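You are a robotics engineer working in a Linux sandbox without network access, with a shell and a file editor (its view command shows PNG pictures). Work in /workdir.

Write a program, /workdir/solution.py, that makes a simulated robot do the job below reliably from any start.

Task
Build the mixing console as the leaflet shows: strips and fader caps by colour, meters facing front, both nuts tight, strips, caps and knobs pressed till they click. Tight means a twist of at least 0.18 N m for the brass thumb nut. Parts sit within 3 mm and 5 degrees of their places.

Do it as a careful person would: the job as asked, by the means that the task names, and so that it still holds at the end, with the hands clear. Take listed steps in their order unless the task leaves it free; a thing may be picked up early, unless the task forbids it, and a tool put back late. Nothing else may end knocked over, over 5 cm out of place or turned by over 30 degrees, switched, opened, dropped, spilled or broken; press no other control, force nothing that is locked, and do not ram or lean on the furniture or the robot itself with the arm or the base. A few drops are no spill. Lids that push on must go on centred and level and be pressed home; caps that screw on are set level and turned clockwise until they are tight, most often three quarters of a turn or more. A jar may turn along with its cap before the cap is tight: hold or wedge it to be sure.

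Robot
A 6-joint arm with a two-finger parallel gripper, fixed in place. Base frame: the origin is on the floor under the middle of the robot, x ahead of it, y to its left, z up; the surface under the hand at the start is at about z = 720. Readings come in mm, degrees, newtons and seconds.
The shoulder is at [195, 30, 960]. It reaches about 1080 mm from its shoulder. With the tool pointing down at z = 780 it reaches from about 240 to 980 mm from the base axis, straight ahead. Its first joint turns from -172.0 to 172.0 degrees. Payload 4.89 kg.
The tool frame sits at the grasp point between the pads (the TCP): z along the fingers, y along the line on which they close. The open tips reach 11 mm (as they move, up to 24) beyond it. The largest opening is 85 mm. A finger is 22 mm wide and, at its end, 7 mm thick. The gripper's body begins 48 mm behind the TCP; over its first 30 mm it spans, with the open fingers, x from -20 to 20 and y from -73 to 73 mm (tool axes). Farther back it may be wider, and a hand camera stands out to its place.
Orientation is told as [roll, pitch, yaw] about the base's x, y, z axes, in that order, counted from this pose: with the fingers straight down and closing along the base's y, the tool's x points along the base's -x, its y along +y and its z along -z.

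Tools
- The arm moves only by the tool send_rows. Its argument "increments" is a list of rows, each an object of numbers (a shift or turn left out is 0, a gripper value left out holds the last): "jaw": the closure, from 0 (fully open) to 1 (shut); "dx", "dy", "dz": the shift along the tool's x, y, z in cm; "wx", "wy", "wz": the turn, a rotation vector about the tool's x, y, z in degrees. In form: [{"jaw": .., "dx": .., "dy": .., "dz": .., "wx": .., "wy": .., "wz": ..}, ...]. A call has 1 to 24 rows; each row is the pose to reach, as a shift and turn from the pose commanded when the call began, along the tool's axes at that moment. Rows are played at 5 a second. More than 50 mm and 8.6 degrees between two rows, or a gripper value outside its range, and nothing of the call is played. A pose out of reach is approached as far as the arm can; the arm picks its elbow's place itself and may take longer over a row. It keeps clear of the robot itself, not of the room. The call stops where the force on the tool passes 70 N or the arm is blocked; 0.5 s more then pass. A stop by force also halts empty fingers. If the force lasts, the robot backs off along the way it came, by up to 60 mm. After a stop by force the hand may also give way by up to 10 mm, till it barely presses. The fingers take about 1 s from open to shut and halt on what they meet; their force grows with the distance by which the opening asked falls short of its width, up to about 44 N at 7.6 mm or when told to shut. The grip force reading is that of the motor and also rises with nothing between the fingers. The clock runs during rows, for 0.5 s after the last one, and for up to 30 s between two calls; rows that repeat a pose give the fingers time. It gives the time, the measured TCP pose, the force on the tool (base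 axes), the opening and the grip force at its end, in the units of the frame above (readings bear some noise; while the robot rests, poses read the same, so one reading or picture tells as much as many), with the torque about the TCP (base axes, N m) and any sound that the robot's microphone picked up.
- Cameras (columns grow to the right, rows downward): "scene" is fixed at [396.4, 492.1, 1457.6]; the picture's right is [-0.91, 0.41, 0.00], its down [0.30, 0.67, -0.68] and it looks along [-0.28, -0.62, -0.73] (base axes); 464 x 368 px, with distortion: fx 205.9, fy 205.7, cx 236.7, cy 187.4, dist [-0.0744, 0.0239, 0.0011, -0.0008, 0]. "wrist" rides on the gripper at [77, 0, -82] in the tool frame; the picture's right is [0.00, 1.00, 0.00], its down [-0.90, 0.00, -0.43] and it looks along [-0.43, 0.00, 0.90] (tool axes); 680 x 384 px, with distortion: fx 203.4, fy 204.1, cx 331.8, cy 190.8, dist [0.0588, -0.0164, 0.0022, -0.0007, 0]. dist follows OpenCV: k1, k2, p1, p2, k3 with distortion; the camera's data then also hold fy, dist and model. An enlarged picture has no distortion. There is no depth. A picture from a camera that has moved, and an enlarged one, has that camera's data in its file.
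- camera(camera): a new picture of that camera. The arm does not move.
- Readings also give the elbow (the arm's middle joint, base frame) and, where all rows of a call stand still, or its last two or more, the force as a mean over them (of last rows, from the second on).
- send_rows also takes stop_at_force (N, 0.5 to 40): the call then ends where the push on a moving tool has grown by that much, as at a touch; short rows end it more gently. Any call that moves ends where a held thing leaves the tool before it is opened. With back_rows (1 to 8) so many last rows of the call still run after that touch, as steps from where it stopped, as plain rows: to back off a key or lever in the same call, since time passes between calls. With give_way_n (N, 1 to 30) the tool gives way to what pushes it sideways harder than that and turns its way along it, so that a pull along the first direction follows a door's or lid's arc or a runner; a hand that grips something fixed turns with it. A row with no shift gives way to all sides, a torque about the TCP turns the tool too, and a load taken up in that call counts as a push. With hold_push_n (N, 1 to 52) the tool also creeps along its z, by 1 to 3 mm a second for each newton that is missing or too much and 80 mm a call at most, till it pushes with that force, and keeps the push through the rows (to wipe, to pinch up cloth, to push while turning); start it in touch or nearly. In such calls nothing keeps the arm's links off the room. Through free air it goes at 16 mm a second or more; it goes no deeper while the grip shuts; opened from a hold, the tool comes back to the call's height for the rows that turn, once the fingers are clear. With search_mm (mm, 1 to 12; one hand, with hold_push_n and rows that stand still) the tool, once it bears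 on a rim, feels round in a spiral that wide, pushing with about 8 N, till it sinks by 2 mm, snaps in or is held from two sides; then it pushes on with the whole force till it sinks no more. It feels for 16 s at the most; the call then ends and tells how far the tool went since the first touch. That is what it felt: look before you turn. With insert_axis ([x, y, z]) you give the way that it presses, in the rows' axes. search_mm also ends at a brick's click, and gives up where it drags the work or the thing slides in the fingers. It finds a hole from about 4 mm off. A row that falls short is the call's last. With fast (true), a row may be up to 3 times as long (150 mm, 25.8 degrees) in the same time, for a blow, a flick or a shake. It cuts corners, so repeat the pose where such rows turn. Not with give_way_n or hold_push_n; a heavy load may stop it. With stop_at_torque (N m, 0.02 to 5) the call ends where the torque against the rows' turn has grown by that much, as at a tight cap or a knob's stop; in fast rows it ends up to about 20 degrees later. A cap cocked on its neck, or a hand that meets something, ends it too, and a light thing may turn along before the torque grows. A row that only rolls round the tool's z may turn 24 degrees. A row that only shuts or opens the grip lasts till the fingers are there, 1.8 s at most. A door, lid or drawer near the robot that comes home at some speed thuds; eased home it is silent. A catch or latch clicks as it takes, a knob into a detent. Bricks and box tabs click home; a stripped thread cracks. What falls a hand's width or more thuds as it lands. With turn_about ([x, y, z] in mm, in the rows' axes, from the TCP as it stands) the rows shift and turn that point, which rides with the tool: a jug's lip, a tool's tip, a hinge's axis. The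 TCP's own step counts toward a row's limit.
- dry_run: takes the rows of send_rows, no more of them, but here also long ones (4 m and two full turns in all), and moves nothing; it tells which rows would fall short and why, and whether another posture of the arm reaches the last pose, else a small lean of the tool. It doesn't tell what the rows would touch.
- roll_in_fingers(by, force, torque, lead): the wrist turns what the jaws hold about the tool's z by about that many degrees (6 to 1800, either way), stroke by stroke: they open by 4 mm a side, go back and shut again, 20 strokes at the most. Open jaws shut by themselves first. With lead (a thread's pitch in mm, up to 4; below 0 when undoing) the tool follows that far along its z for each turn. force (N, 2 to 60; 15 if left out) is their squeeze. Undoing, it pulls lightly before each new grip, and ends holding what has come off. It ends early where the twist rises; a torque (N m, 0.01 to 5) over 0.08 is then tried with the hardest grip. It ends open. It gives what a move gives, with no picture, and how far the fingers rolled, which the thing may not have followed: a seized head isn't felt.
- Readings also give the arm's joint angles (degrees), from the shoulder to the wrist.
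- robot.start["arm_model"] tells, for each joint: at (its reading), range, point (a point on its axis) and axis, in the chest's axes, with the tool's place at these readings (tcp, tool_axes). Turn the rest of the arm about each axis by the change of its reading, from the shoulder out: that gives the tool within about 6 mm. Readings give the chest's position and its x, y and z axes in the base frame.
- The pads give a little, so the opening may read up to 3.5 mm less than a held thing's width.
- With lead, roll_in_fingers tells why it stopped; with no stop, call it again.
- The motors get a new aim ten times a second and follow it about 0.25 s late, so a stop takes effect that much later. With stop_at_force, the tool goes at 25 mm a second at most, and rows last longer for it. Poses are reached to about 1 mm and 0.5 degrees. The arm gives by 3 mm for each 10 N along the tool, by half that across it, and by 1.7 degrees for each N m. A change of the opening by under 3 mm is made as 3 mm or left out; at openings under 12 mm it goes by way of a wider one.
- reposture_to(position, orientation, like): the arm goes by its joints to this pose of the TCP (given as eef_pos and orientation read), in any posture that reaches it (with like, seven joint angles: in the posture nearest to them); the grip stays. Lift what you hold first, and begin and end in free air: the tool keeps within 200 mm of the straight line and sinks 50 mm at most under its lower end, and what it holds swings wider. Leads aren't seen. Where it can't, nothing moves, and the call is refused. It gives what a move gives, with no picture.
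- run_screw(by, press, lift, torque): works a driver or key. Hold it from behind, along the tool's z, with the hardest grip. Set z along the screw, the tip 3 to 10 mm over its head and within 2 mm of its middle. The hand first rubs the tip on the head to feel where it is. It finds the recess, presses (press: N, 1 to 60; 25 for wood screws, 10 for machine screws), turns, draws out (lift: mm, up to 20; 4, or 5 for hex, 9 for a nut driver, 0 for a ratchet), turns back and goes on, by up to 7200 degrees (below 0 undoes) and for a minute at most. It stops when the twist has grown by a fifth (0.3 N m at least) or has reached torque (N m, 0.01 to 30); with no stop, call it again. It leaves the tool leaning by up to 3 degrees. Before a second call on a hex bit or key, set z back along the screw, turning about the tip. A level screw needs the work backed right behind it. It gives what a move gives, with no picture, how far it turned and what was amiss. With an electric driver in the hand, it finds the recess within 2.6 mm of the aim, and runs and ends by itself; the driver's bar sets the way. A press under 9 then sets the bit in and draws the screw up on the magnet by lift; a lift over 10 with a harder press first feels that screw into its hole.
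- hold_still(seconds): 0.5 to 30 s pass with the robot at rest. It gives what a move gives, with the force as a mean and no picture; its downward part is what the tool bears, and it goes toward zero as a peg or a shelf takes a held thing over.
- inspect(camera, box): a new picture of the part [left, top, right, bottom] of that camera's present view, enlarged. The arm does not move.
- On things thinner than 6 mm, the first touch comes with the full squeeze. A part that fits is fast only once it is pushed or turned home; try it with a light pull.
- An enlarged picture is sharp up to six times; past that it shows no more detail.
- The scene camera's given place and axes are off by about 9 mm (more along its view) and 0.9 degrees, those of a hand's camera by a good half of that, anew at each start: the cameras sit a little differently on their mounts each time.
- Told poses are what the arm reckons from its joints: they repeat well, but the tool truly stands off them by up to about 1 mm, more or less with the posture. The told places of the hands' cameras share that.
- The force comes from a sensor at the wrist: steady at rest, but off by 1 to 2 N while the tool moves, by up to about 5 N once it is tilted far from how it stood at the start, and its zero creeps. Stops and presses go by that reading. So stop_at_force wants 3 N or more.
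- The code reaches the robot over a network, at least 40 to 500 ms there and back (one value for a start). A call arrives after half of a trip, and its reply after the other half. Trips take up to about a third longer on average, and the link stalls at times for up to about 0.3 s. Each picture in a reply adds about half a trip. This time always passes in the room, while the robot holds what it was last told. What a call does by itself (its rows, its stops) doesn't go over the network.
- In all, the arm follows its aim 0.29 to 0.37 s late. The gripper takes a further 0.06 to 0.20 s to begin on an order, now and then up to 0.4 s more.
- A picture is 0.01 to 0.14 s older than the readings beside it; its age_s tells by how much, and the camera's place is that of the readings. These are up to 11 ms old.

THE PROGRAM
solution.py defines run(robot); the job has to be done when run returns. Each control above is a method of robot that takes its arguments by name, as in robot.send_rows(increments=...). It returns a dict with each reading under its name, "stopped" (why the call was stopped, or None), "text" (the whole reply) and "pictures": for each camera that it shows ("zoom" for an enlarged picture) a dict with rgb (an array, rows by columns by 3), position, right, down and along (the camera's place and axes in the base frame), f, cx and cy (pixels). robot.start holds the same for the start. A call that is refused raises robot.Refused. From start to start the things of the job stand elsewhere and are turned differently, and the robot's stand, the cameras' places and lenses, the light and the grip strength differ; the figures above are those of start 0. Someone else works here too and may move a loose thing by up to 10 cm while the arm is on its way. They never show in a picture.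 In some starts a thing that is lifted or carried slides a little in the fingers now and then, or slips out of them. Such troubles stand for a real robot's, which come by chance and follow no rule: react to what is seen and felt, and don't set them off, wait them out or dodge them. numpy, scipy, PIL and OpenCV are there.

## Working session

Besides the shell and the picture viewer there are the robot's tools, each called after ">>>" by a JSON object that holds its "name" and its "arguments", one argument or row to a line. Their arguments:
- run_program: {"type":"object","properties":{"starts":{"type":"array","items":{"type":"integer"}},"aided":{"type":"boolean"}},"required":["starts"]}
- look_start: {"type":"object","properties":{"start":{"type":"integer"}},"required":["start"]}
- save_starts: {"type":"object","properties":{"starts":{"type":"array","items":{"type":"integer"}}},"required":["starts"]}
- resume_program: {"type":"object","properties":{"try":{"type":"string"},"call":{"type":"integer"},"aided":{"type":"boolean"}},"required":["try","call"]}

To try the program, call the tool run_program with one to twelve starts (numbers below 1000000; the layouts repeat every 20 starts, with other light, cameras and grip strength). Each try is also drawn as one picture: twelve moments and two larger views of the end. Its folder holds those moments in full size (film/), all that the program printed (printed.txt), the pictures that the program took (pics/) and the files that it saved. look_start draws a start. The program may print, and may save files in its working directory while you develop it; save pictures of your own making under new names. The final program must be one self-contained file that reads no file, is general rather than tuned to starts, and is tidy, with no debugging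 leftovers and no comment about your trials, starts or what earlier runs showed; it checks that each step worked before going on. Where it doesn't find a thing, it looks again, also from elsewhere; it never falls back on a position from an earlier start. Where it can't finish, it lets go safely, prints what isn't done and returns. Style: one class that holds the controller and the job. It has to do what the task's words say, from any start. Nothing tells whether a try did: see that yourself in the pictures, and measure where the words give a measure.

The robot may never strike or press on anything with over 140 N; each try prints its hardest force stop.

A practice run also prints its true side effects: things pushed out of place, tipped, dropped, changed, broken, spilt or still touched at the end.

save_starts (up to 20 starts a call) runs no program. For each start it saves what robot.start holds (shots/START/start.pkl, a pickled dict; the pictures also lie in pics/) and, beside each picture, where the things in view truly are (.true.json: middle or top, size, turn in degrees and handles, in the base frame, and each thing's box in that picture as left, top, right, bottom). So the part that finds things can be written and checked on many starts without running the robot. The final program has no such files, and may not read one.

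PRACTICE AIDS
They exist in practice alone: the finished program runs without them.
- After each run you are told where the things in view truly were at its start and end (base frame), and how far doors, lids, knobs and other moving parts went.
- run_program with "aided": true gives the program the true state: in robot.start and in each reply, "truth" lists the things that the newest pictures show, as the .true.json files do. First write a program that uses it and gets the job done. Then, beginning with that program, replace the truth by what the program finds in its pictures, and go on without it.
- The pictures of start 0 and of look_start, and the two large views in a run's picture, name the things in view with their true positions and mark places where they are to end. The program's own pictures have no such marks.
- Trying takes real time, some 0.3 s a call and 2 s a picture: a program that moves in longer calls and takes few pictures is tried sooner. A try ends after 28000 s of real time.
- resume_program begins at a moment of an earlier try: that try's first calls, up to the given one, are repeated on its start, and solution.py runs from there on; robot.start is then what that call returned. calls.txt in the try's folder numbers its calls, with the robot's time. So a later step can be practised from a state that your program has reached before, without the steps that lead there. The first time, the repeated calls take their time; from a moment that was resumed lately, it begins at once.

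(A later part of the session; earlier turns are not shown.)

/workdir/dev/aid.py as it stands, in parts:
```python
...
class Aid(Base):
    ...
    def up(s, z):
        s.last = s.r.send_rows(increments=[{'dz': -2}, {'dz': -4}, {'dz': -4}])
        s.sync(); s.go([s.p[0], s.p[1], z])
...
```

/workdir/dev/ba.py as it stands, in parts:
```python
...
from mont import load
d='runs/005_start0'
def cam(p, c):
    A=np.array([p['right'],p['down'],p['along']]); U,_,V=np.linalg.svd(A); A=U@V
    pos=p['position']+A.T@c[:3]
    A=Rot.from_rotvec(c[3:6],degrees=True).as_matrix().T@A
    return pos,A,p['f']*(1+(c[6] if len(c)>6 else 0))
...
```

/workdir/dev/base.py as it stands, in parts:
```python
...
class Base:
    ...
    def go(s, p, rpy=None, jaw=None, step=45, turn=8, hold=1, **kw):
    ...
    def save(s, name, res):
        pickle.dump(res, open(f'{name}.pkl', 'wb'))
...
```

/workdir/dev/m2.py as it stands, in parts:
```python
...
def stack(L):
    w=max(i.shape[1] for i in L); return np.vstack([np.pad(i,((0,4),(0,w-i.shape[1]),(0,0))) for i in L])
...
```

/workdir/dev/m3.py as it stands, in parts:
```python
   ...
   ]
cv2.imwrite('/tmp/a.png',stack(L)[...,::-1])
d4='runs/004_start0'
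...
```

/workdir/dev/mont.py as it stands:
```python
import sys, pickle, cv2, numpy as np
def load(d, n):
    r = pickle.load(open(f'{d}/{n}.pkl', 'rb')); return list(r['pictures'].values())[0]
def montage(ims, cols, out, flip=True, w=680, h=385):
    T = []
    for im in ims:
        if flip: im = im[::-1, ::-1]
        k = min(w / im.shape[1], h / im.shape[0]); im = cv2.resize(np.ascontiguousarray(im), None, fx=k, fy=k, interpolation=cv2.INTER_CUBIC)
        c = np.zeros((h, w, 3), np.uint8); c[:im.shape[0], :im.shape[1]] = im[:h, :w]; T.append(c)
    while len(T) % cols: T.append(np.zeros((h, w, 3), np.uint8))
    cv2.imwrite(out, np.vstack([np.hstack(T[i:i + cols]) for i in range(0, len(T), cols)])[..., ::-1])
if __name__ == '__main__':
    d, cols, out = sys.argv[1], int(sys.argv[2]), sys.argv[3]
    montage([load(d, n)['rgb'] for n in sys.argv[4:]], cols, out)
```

```bash
cd /workdir
cat > dev/p1_geo.py <<'EOF'
"""Builds the mixing console: strips, meter bridge, nuts, fader caps and knobs, in the leaflet's order.

Every thing is found by matching a model of its edges to pictures of the hand camera. A part is looked at just
before it is gripped, again in the fingers together with its place, and once more when it has been let go.
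Lengths are in mm, angles in degrees. A thing's axes are x to its back, y to its left and z up, from its foot.
"""
from types import SimpleNamespace as Record

import cv2
import numpy as np
from scipy.optimize import least_squares
from scipy.spatial.transform import Rotation

X, Y, Z = np.eye(3)
DOWN = np.diag([-1.0, 1.0, -1.0, 1.0])      # the tool's axes with the fingers straight down
HUES = {'red': 2, 'yellow': 46, 'green': 130, 'blue': 218}
COLOURS = (*HUES, 'white')

# Places on the console frame.
DECK = 34.0
BAYS = [(-15.0, 92.0 - 46.0 * i, 14.0) for i in range(5)]
BRIDGE_SEAT = (66.0, 0.0, 38.0)
STUDS = [(69.0, 108.5, 43.0), (69.0, -108.5, 43.0)]
STUD_TOP = 59.0
THREAD = 7.0                                # length of the thread that a nut runs down, at 1 mm a turn
# Places on a strip.
BLADE = (-30.0, 0.0, 33.0)
SHAFT = (40.0, 0.0, 33.0)


# ---------------------------------------------------------------- poses

def shift(x=0.0, y=0.0, z=0.0):
    pose = np.eye(4)
    pose[:3, 3] = x, y, z
    return pose


def turn(x=0.0, y=0.0, z=0.0):
    pose = np.eye(4)
    pose[:3, :3] = Rotation.from_rotvec([x, y, z], degrees=True).as_matrix()
    return pose


def step(six):
    """The pose made of a shift and a rotation vector."""
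    return shift(*six[:3]) @ turn(*six[3:])


def six_of(pose):
    return np.r_[pose[:3, 3], Rotation.from_matrix(pose[:3, :3]).as_rotvec(degrees=True)]


def inv(pose):
    return np.linalg.inv(pose)


def put(pose, points):
    return np.asarray(points, float) @ pose[:3, :3].T + pose[:3, 3]


def unit(vectors):
    return vectors / np.maximum(np.linalg.norm(vectors, axis=-1, keepdims=True), 1e-9)


def wrap(angle):
    return (angle + 180.0) % 360.0 - 180.0


def heading(pose):
    """The direction of the x axis seen from above."""
    return float(np.degrees(np.arctan2(-pose[0, 1] + pose[1, 0], pose[1, 1] + pose[0, 0])))


def lean(pose):
    """The angle between the z axis and straight up."""
    return float(np.degrees(np.arccos(np.clip(pose[2, 2], -1, 1))))


# ---------------------------------------------------------------- models
# A model has solids (convex, for hiding and for clearance), edge samples and colour samples. An edge sample is a
# point, its direction, the normals of its two faces, the way to its brighter side (if sure), whether it shows
# only as an outline, and a weight. A colour sample is a point and its face's normal.

def rectangle(x, y, long, wide):
    return np.array([x, y]) + np.array([[1, -1], [1, 1], [-1, 1], [-1, -1]]) * [long / 2, wide / 2]


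def circle(x, y, diameter, sides=24):
    angles = np.arange(sides) * 2 * np.pi / sides
    return np.array([x, y]) + np.c_[np.cos(angles), np.sin(angles)] * diameter / 2 * (1 + 3.3 / sides ** 2)


def edge(a, b, face, other, pitch, weight, bright=(0, 0, 0), outline=False, trim=0.0):
    length = np.linalg.norm(b - a)
    count = max(1, round((length - 2 * trim) / pitch))
    along = (b - a) / length
    spots = trim + (np.arange(count) + 0.5) / count * (length - 2 * trim)
    return [np.r_[a + s * along, along, face, other, bright, outline, weight] for s in spots]


def sides_of(outline, z):
    corners = np.c_[outline, np.full(len(outline), float(z))]
    for a, b in zip(corners, np.roll(corners, -1, 0)):
        yield a, b, unit(np.cross(b - a, Z))


def model(edges=(), solids=(), paint=()):
    return Record(edges=np.reshape(edges, (-1, 17)), solids=list(solids), paint=np.reshape(paint, (-1, 6)))


def prism(outline, low, high, pitch=3.0, weight=0.0, bevel=0.0, painted=False):
    """An upright solid; its edges count only if it has a weight."""
    sides = list(sides_of(outline, low))
    rise, inset, edges, paint = (high - low) * Z, 0.3 * bevel, [], []
    for i, (a, b, out) in enumerate(sides):
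        before = sides[i - 1][2]
        for lift, face in ((0, -Z), (rise, Z)):
            move = lift - inset * (out + face)
            edges += edge(a + move, b + move, out, face, pitch, weight, trim=bevel)
        foot = a - inset * (out + before)
        edges += edge(foot, foot + rise, out, before, pitch, weight, outline=len(sides) > 4, trim=bevel)
        paint += [np.r_[a + s * (b - a) + rise / 2, out] for s in (0.25, 0.5, 0.75)]
    planes = [np.r_[out, -out @ a] for a, _, out in sides] + [np.r_[Z, -high], np.r_[-Z, low]]
    corners = np.array([a + lift for a, _, _ in sides for lift in (0, rise)])
    return model(edges if weight else (), [Record(planes=np.array(planes), corners=corners)], paint if painted else ())


def decal(outline, z, pitch=3.0, weight=1.0, bright=0, trim=0.0):
    """A mark on a level face: bright is 1 if it is lighter than its ground, -1 if darker and 0 if unsure."""
    return model([row for a, b, out in sides_of(outline, z) if np.linalg.norm(b - a) > 2 * trim
                  for row in edge(a, b, Z, Z, pitch, weight, -bright * out, trim=trim)])


def spots(xs, ys, z, face=Z):
    return model(paint=[np.r_[x, y, z, face] for x in xs for y in ys])


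def placed(pose, shape):
    edges, paint = shape.edges.copy(), shape.paint.copy()
    for rows, end in ((edges, 15), (paint, 6)):
        rows[:, :3] = put(pose, rows[:, :3])
        for k in range(3, end, 3):
            rows[:, k:k + 3] = rows[:, k:k + 3] @ pose[:3, :3].T
    back = inv(pose)
    return model(edges, [Record(planes=s.planes @ back, corners=put(pose, s.corners)) for s in shape.solids], paint)


def joined(*shapes):
    return model(np.vstack([s.edges for s in shapes]), [solid for s in shapes for solid in s.solids],
                 np.vstack([s.paint for s in shapes]))


def frame_model():
    parts = [prism(rectangle(-81.3, 0, 21.4, 244), 0, DECK), prism(rectangle(65.3, 0, 49.4, 244), 0, DECK),
             prism(rectangle(75, 0, 30, 244), DECK, 38), prism(rectangle(0, 0, 180, 244), 0, 14)]
    for side in (1, -1):
        parts += [prism(rectangle(0, 128 * side, 184, 12), 0, 40, 8, 0.15, bevel=3),
                  prism(rectangle(-15, 114.3 * side, 111.2, 15.4), 0, DECK),
                  prism(circle(69, 108.5 * side, 6, 8), DECK, STUD_TOP)]
    for x, y, _ in BAYS:
        parts += [decal(rectangle(-81.7, y, 12.3, 30.5), DECK + 0.2, 2.5, 1.0, bright=1, trim=2.5),
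                  decal(rectangle(-3, y, 50, 8), 14.4, 5, 0.7, bright=1, trim=1),
                  decal(rectangle(x, y, 111.2, 29.2), DECK, 8, 0.3, trim=3)]
    return joined(*parts, *(prism(rectangle(x, y - 23, 111.2, 16.8), 0, DECK) for x, y, _ in BAYS[:4]))


def strip_model(shaft):
    parts = [prism(rectangle(0, 0, 116, 32), 21, 31, 5, 0.5, bevel=0.8, painted=True),
             prism(rectangle(0, 0, 110, 28), 0, 21, 8, 0.2), prism(rectangle(65, 0, 14, 20), 21, 24, 4, 0.4),
             prism(rectangle(BLADE[0], 0, 2.5, 6), 31, 42), decal(rectangle(-20.5, 0, 66, 26), 31.1, 4, 1.0, trim=3),
             spots((15, 31, 54), (-12, 12), 31), spots((-55.7,), (-8, 0, 8), 31), spots((54,), (-4, 4), 31),
             spots((-40, -20, 0), (-14.3, 14.3), 31)]
    parts += [decal(rectangle(6.5 - 9 * k, y, 1.2, 5.3), 31.1, 2.5, 0.7, bright=1)
              for k in range(7) for y in (-7.95, 7.95)]
    return joined(*parts, *[prism(circle(SHAFT[0], 0, 6, 8), 31, 44)] * shaft)


def dial_model():
    """The two meter dials on the housing's front."""
    flat = joined(*(joined(decal(rectangle(21.5, y, 25, 57), 0, 5, 0.6, bright=1, trim=3),
                           spots((13, 31), (y - 23, y + 23), 0)) for y in (-31, 31)))
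    return placed(shift(-13.2) @ turn(y=-90), flat)


def bridge_model():
    holes = [decal(circle(3, y, 8, 12), 5, 3, 1.0) for y in (-108.5, 108.5)]
    return joined(prism(rectangle(0, 0, 38, 242), 0, 5, 6, 1.0), *holes,
                  prism(rectangle(2, 0, 30, 130), 5, 42, 6, 0.6, bevel=1.5))


def nut_model():
    return joined(prism(circle(0, 0, 28), 4, 14, 3, 0.6, painted=True), prism(circle(0, 0, 16), 0, 4, 3, 0.2),
                  decal(circle(0, 0, 6.4, 16), 14, 3, 1.0), spots((-7, 7), (-7, 7), 14),
                  spots((-8, 8), (-8, 8), 4, -Z))


def cap_model():
    return joined(prism(rectangle(0, 0, 22, 14), 0, 13, 2, 0.6, bevel=1.2, painted=True),
                  decal(rectangle(0, 0, 1.6, 13.4), 13.1, 1.5, 1.0, trim=1), spots((-8, -4, 4, 8), (-4, 0, 4), 13))


def knob_model():
    return joined(prism(circle(0, 0, 16), 0, 13, 3, 0.4, painted=True), prism(circle(0, 0, 14), 13, 14.8),
                  decal(circle(0, 0, 13.6), 14.9, 3, 1.0, bright=1))


def tip_depth(gap):
    """How far the fingertips reach beyond the TCP."""
    return 24.0 - 57.0 * (1 - np.sqrt(1 - ((gap / 2 - 5) / 57) ** 2))


def finger_model(gap):
    """Pads, their backs and the links above them, in the tool's axes."""
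    tip, parts = tip_depth(gap), []
    for side in (1, -1):
        parts += [prism(rectangle(0, side * (gap / 2 + 3.5), 22, 7), tip - 38, tip),
                  prism(rectangle(0, side * (gap / 2 + 10), 16, 6), tip - 38, tip - 4),
                  prism(rectangle(0, side * (gap / 2 + 15), 26, 24), -48, tip - 30)]
    return joined(*parts, prism(rectangle(0, 0, 40, 146), -78, -48))


# ---------------------------------------------------------------- pictures

def camera_pose(picture):
    u, _, v = np.linalg.svd(np.array([picture['right'], picture['down'], picture['along']], float).T)
    pose = shift(*picture['position'])
    pose[:3, :3] = u @ v
    return pose


def view_of(picture, mount_error):
    rgb = np.asarray(picture['rgb'], np.float32)
    told = camera_pose(picture)
    return Record(rgb=rgb, tone=np.sqrt(rgb + 8), told=told, pose=told @ mount_error, blurred={},
                  f=np.array([picture['f'], picture.get('fy', picture['f'])]), dist=picture.get('dist'),
                  centre=np.array([picture['cx'], picture['cy']]), size=np.array(rgb.shape[1::-1]))


def project(view, points, pose=None):
    """The pixels of points, and the size of a pixel there."""
    pose = view.pose if pose is None else pose
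    local = (points - pose[:3, 3]) @ pose[:3, :3]
    depth = np.maximum(local[..., 2], 1.0)
    flat = local[..., :2] / depth[..., None]
    if view.dist is not None:
        k1, k2, p1, p2 = view.dist[:4]
        x, y = flat[..., 0], flat[..., 1]
        r2 = np.minimum(x * x + y * y, 3.5)
        radial = 1 + k1 * r2 + k2 * r2 * r2
        flat = np.stack([x * radial + 2 * p1 * x * y + p2 * (r2 + 2 * x * x),
                         y * radial + 2 * p2 * x * y + p1 * (r2 + 2 * y * y)], -1)
    return flat * view.f + view.centre, depth / view.f[0]


def in_picture(view, pixels, margin=3):
    return ((pixels > margin) & (pixels < view.size - 1 - margin)).all(-1)


def sample(image, pixels):
    pixels = np.asarray(pixels, np.float32)
    return cv2.remap(image, pixels[..., 0], pixels[..., 1], cv2.INTER_LINEAR, borderMode=cv2.BORDER_REPLICATE)


def hidden(eye, points, solids):
    """Which of the points lie behind one of the solids."""
    covered = np.zeros(len(points), bool)
    rays = points - eye
    for solid in solids:
        start = solid.planes[:, :3] @ eye + solid.planes[:, 3] + 0.45
        slope = rays @ solid.planes[:, :3].T
        slope[np.abs(slope) < 1e-9] = 1e-9
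        crossing = -start / slope
        enter = np.where(slope < 0, crossing, 0).max(1)
        leave = np.where(slope > 0, crossing, 1).min(1)
        covered |= enter < leave
    return covered


def showing(view, shape, pose, screens=()):
    """The edge samples of a model that the view can show, in the model's axes."""
    edges, eye = shape.edges, put(inv(pose), view.pose[:3, 3])
    sight = unit(eye - edges[:, :3])
    one, two = (edges[:, 6:9] * sight).sum(1), (edges[:, 9:12] * sight).sum(1)
    keep = np.where(edges[:, 15] > 0, (one > 0) != (two > 0), np.maximum(one, two) > 0.12)
    keep &= np.abs((edges[:, 3:6] * sight).sum(1)) < 0.97
    edges = edges[keep]
    edges = edges[~hidden(eye, edges[:, :3], shape.solids)]
    points = put(pose, edges[:, :3])
    return edges[in_picture(view, project(view, points)[0]) & ~hidden(view.pose[:3, 3], points, screens)]


def paint_of(view, shape, pose, screens=()):
    """The colours that the view shows at a model's colour samples."""
    eye, paint = view.pose[:3, 3], placed(pose, shape)
    points = paint.paint[:, :3]
    pixels = project(view, points)[0]
    keep = ((paint.paint[:, 3:] * unit(eye - points)).sum(1) > 0.35) & in_picture(view, pixels)
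    keep &= ~hidden(eye, points, [*paint.solids, *screens])
    return sample(view.rgb, pixels[keep][None])[0] if keep.any() else np.zeros((0, 3), np.float32)


def match(view, edges, pose, reach):
    """For each edge sample, the picture's nearest strong edge within reach, across its direction."""
    points = put(pose, edges[:, :3])
    pixels, grain = project(view, points)
    along = unit(project(view, put(pose, edges[:, :3] + 0.2 * edges[:, 3:6]))[0] - pixels)
    across = along[:, ::-1] * [1, -1]
    bright = ((project(view, put(pose, edges[:, :3] + 0.2 * edges[:, 12:15]))[0] - pixels) * across).sum(1)
    span = max(reach / np.median(grain), 2.0)
    blur = round(float(np.clip(span / 7, 0.7, 3.0)) * 3) / 3
    if blur not in view.blurred:
        view.blurred[blur] = cv2.GaussianBlur(view.tone, (0, 0), blur)
    offsets = np.linspace(-span, span, 21)
    line = pixels[:, None] + offsets[:, None] * across[:, None]
    change = sum(sample(view.blurred[blur], line + side * along[:, None] + blur * across[:, None])
                 - sample(view.blurred[blur], line + side * along[:, None] - blur * across[:, None])
                 for side in (-1.2 * blur, 0, 1.2 * blur)) / 3
    strength = np.linalg.norm(change, axis=2)
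    wrong_way = np.sign(bright)[:, None] * (change.max(2) + change.min(2)) < 0
    peaks = np.zeros(strength.shape, bool)
    peaks[:, 1:-1] = (strength[:, 1:-1] >= strength[:, :-2]) & (strength[:, 1:-1] > strength[:, 2:])
    worth = np.where(peaks & ~wrong_way, strength / (strength + 1.5), 0) * np.exp(-(offsets / span) ** 2)
    best, rows = np.clip(worth.argmax(1), 1, 19), np.arange(len(edges))
    before, here, after = (strength[rows, best + k] for k in (-1, 0, 1))
    fine = np.clip((after - before) / np.maximum(4 * here - 2 * before - 2 * after, 1e-6), -0.5, 0.5)
    offset = offsets[best] + fine * span / 10
    sure = np.where(worth[rows, best] > 0, np.clip((here - 0.25) / 0.6, 0, 1), 0)
    return Record(view=view, points=edges[:, :3], across=across, grain=grain, sure=sure, weight=edges[:, 16],
                  target=pixels + offset[:, None] * across, miss=offset * grain)


def misses(found, pose, camera=None):
    pixels = project(found.view, put(pose, found.points), camera)[0]
    return ((pixels - found.target) * found.across).sum(1) * found.grain


def agreement(found):
    """The share of a model's edges that the picture bears out."""
    slack = np.maximum(0.4, 0.7 * found.grain)
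    return float((found.weight * found.sure * np.exp(-(found.miss / slack) ** 4)).sum() / found.weight.sum())


def softened(errors, founds, scale):
    """Residuals in which far misses count little, and all samples together as some twenty free ones."""
    weight = np.concatenate([f.weight * f.sure for f in founds])
    weight = weight * 20 * len(founds) / max(weight.sum(), 1e-6)
    return np.sign(errors) * np.sqrt(weight * np.log1p((errors / scale) ** 2)) * scale / 0.15


def fit(views, shape, pose, freedom, screens=(), reaches=(2.5, 1.5, 1.0, 0.7), pivot=None):
    """Draws a model onto the edges of the views. freedom tells how far it may shift and turn about the pivot."""
    pivot = shift(*pose[:3, 3]) if pivot is None else pivot
    freedom, local = np.array(freedom, float), inv(pivot) @ pose
    free = np.flatnonzero(freedom)

    def pose_at(values):
        six = np.zeros(6)
        six[free] = values * freedom[free]
        return pivot @ step(six) @ local

    values = np.zeros(len(free))
    for reach in (*reaches, None):
        pose = pose_at(values)
        seen = [(view, showing(view, shape, pose, screens)) for view in views]
        founds = [match(view, edges, pose, reach or 0.8) for view, edges in seen if len(edges) >= 8]
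        if not founds:
            return pose, 0.0
        if reach is None:
            return pose, float(np.mean([agreement(found) for found in founds]))

        def residuals(values):
            errors = np.concatenate([misses(found, pose_at(values)) for found in founds])
            return np.r_[softened(errors, founds, reach / 4), values]

        values = least_squares(residuals, values, max_nfev=6, diff_step=None).x


def calibrate(views, shape, pose):
    """The camera's error on its mount and the pose of a level model, from views of it from several sides."""
    values = np.zeros(10)
    spread = np.array([6, 6, 6, 0.7, 0.7, 0.7, 50, 50, 50, 20])

    def pose_at(values):
        return pose @ shift(*values[6:9]) @ turn(z=values[9])

    anchors = []
    for view in views:
        own = fit([view], shape, view.guess, (20, 20, 20, 3, 3, 5), reaches=(4, 3, 2, 1.2, 0.8))[0]
        anchors.append(match(view, showing(view, shape, own), own, 0.8))
    for scale in (5.0, 1.0, 0.3):
        def residuals(values):
            errors = np.concatenate([misses(found, pose_at(values), found.view.told @ step(values[:6]))
                                     for found in anchors])
            return np.r_[softened(errors, anchors, scale), values / spread]

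        values = least_squares(residuals, values).x
    errors = [np.median(np.abs(misses(found, pose_at(values), found.view.told @ step(values[:6]))))
              for found in anchors]
    return step(values[:6]), pose_at(values), errors
EOF
cat > dev/t1.py <<'EOF'
import sys; sys.path.insert(0,'dev')
from p1_geo import *
from mont import load, montage
np.set_printoptions(precision=2,suppress=True,linewidth=160)
def draw(view,shape,pose,screens=(),k=2):
    im=cv2.resize((255*(view.rgb/255)**.7).astype(np.uint8),None,fx=k,fy=k,interpolation=cv2.INTER_CUBIC)
    e=showing(view,shape,pose,screens)
    if len(e):
        f=match(view,e,pose,.8); px=project(view,put(pose,e[:,:3]))[0]
        for p,m,s,g in zip(px,f.miss,f.sure,f.grain):
            cv2.circle(im,tuple(int(round(((a+.5)*k-.5)*16)) for a in p),20,(0,255,255) if s>.3 and abs(m)<max(.4,.7*g) else (255,0,255),-1,cv2.LINE_AA,4)
    return im
if __name__=='__main__':
    d='runs/005_start0'; F=frame_model(); T=shift(630,-170,748)
    V=[view_of(load(d,f'F{i}'),np.eye(4)) for i in range(11)]
    for v in V: v.guess=T
    E,T,err=calibrate(V,F,T); print(six_of(E),six_of(T),np.array(err))
    for v in V:
        v.pose=v.told@E; P,q=fit([v],F,T,(5,5,5,2,2,2)); P3,q3=fit([v],F,T,(5,5,0,0,0,2)); print(six_of(inv(T)@P),round(q,2),six_of(inv(T)@P3)[[0,1,5]],round(q3,2))
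    np.save('dev/E0.npy',E)
    cv2.imwrite('/tmp/a.png',draw(V[0],F,T)[...,::-1])
EOF
python3 dev/t1.py
```

```text
[ 1.05 -1.57  5.55  0.16 -0.18 -0.23] [ 630.05 -169.99  748.6     0.      0.      0.14] [0.12 0.22 0.12 0.18 0.15 0.11 0.21 0.19 0.15 0.16 0.13]
[ 0.05 -0.2  -0.01 -0.03  0.05  0.  ] 0.94 [ 0.06 -0.2  -0.01] 0.94
[-0.31 -0.21  0.12 -0.11  0.15 -0.01] 0.91 [-0.23 -0.19 -0.02] 0.9
[-0.03  0.05 -0.23 -0.07  0.08 -0.01] 0.91 [-0.02  0.07  0.01] 0.9
[ 0.11  0.01 -0.26  0.01  0.16  0.01] 0.88 [ 0.2 -0.   0. ] 0.87
[-0.23  0.15 -0.02  0.02  0.18  0.04] 0.92 [-0.19  0.17  0.03] 0.91
[ 0.03  0.04  0.02 -0.01  0.26  0.02] 0.94 [0.06 0.06 0.02] 0.94
[-0.11  0.04  0.01  0.04  0.37  0.02] 0.91 [-0.1   0.05  0.03] 0.9
[ 0.08  0.06 -0.19 -0.32 -0.05  0.02] 0.9 [ 0.07  0.2  -0.01] 0.88
[ 0.03 -0.01 -0.12 -0.26  0.14  0.03] 0.93 [ 0.08  0.06 -0.04] 0.91
[ 0.04 -0.33 -0.24 -0.09  0.2  -0.04] 0.96 [ 0.14 -0.22 -0.06] 0.95
[-0.1   0.05  0.05 -0.09  0.05  0.04] 0.93 [-0.07  0.08  0.03] 0.92
```

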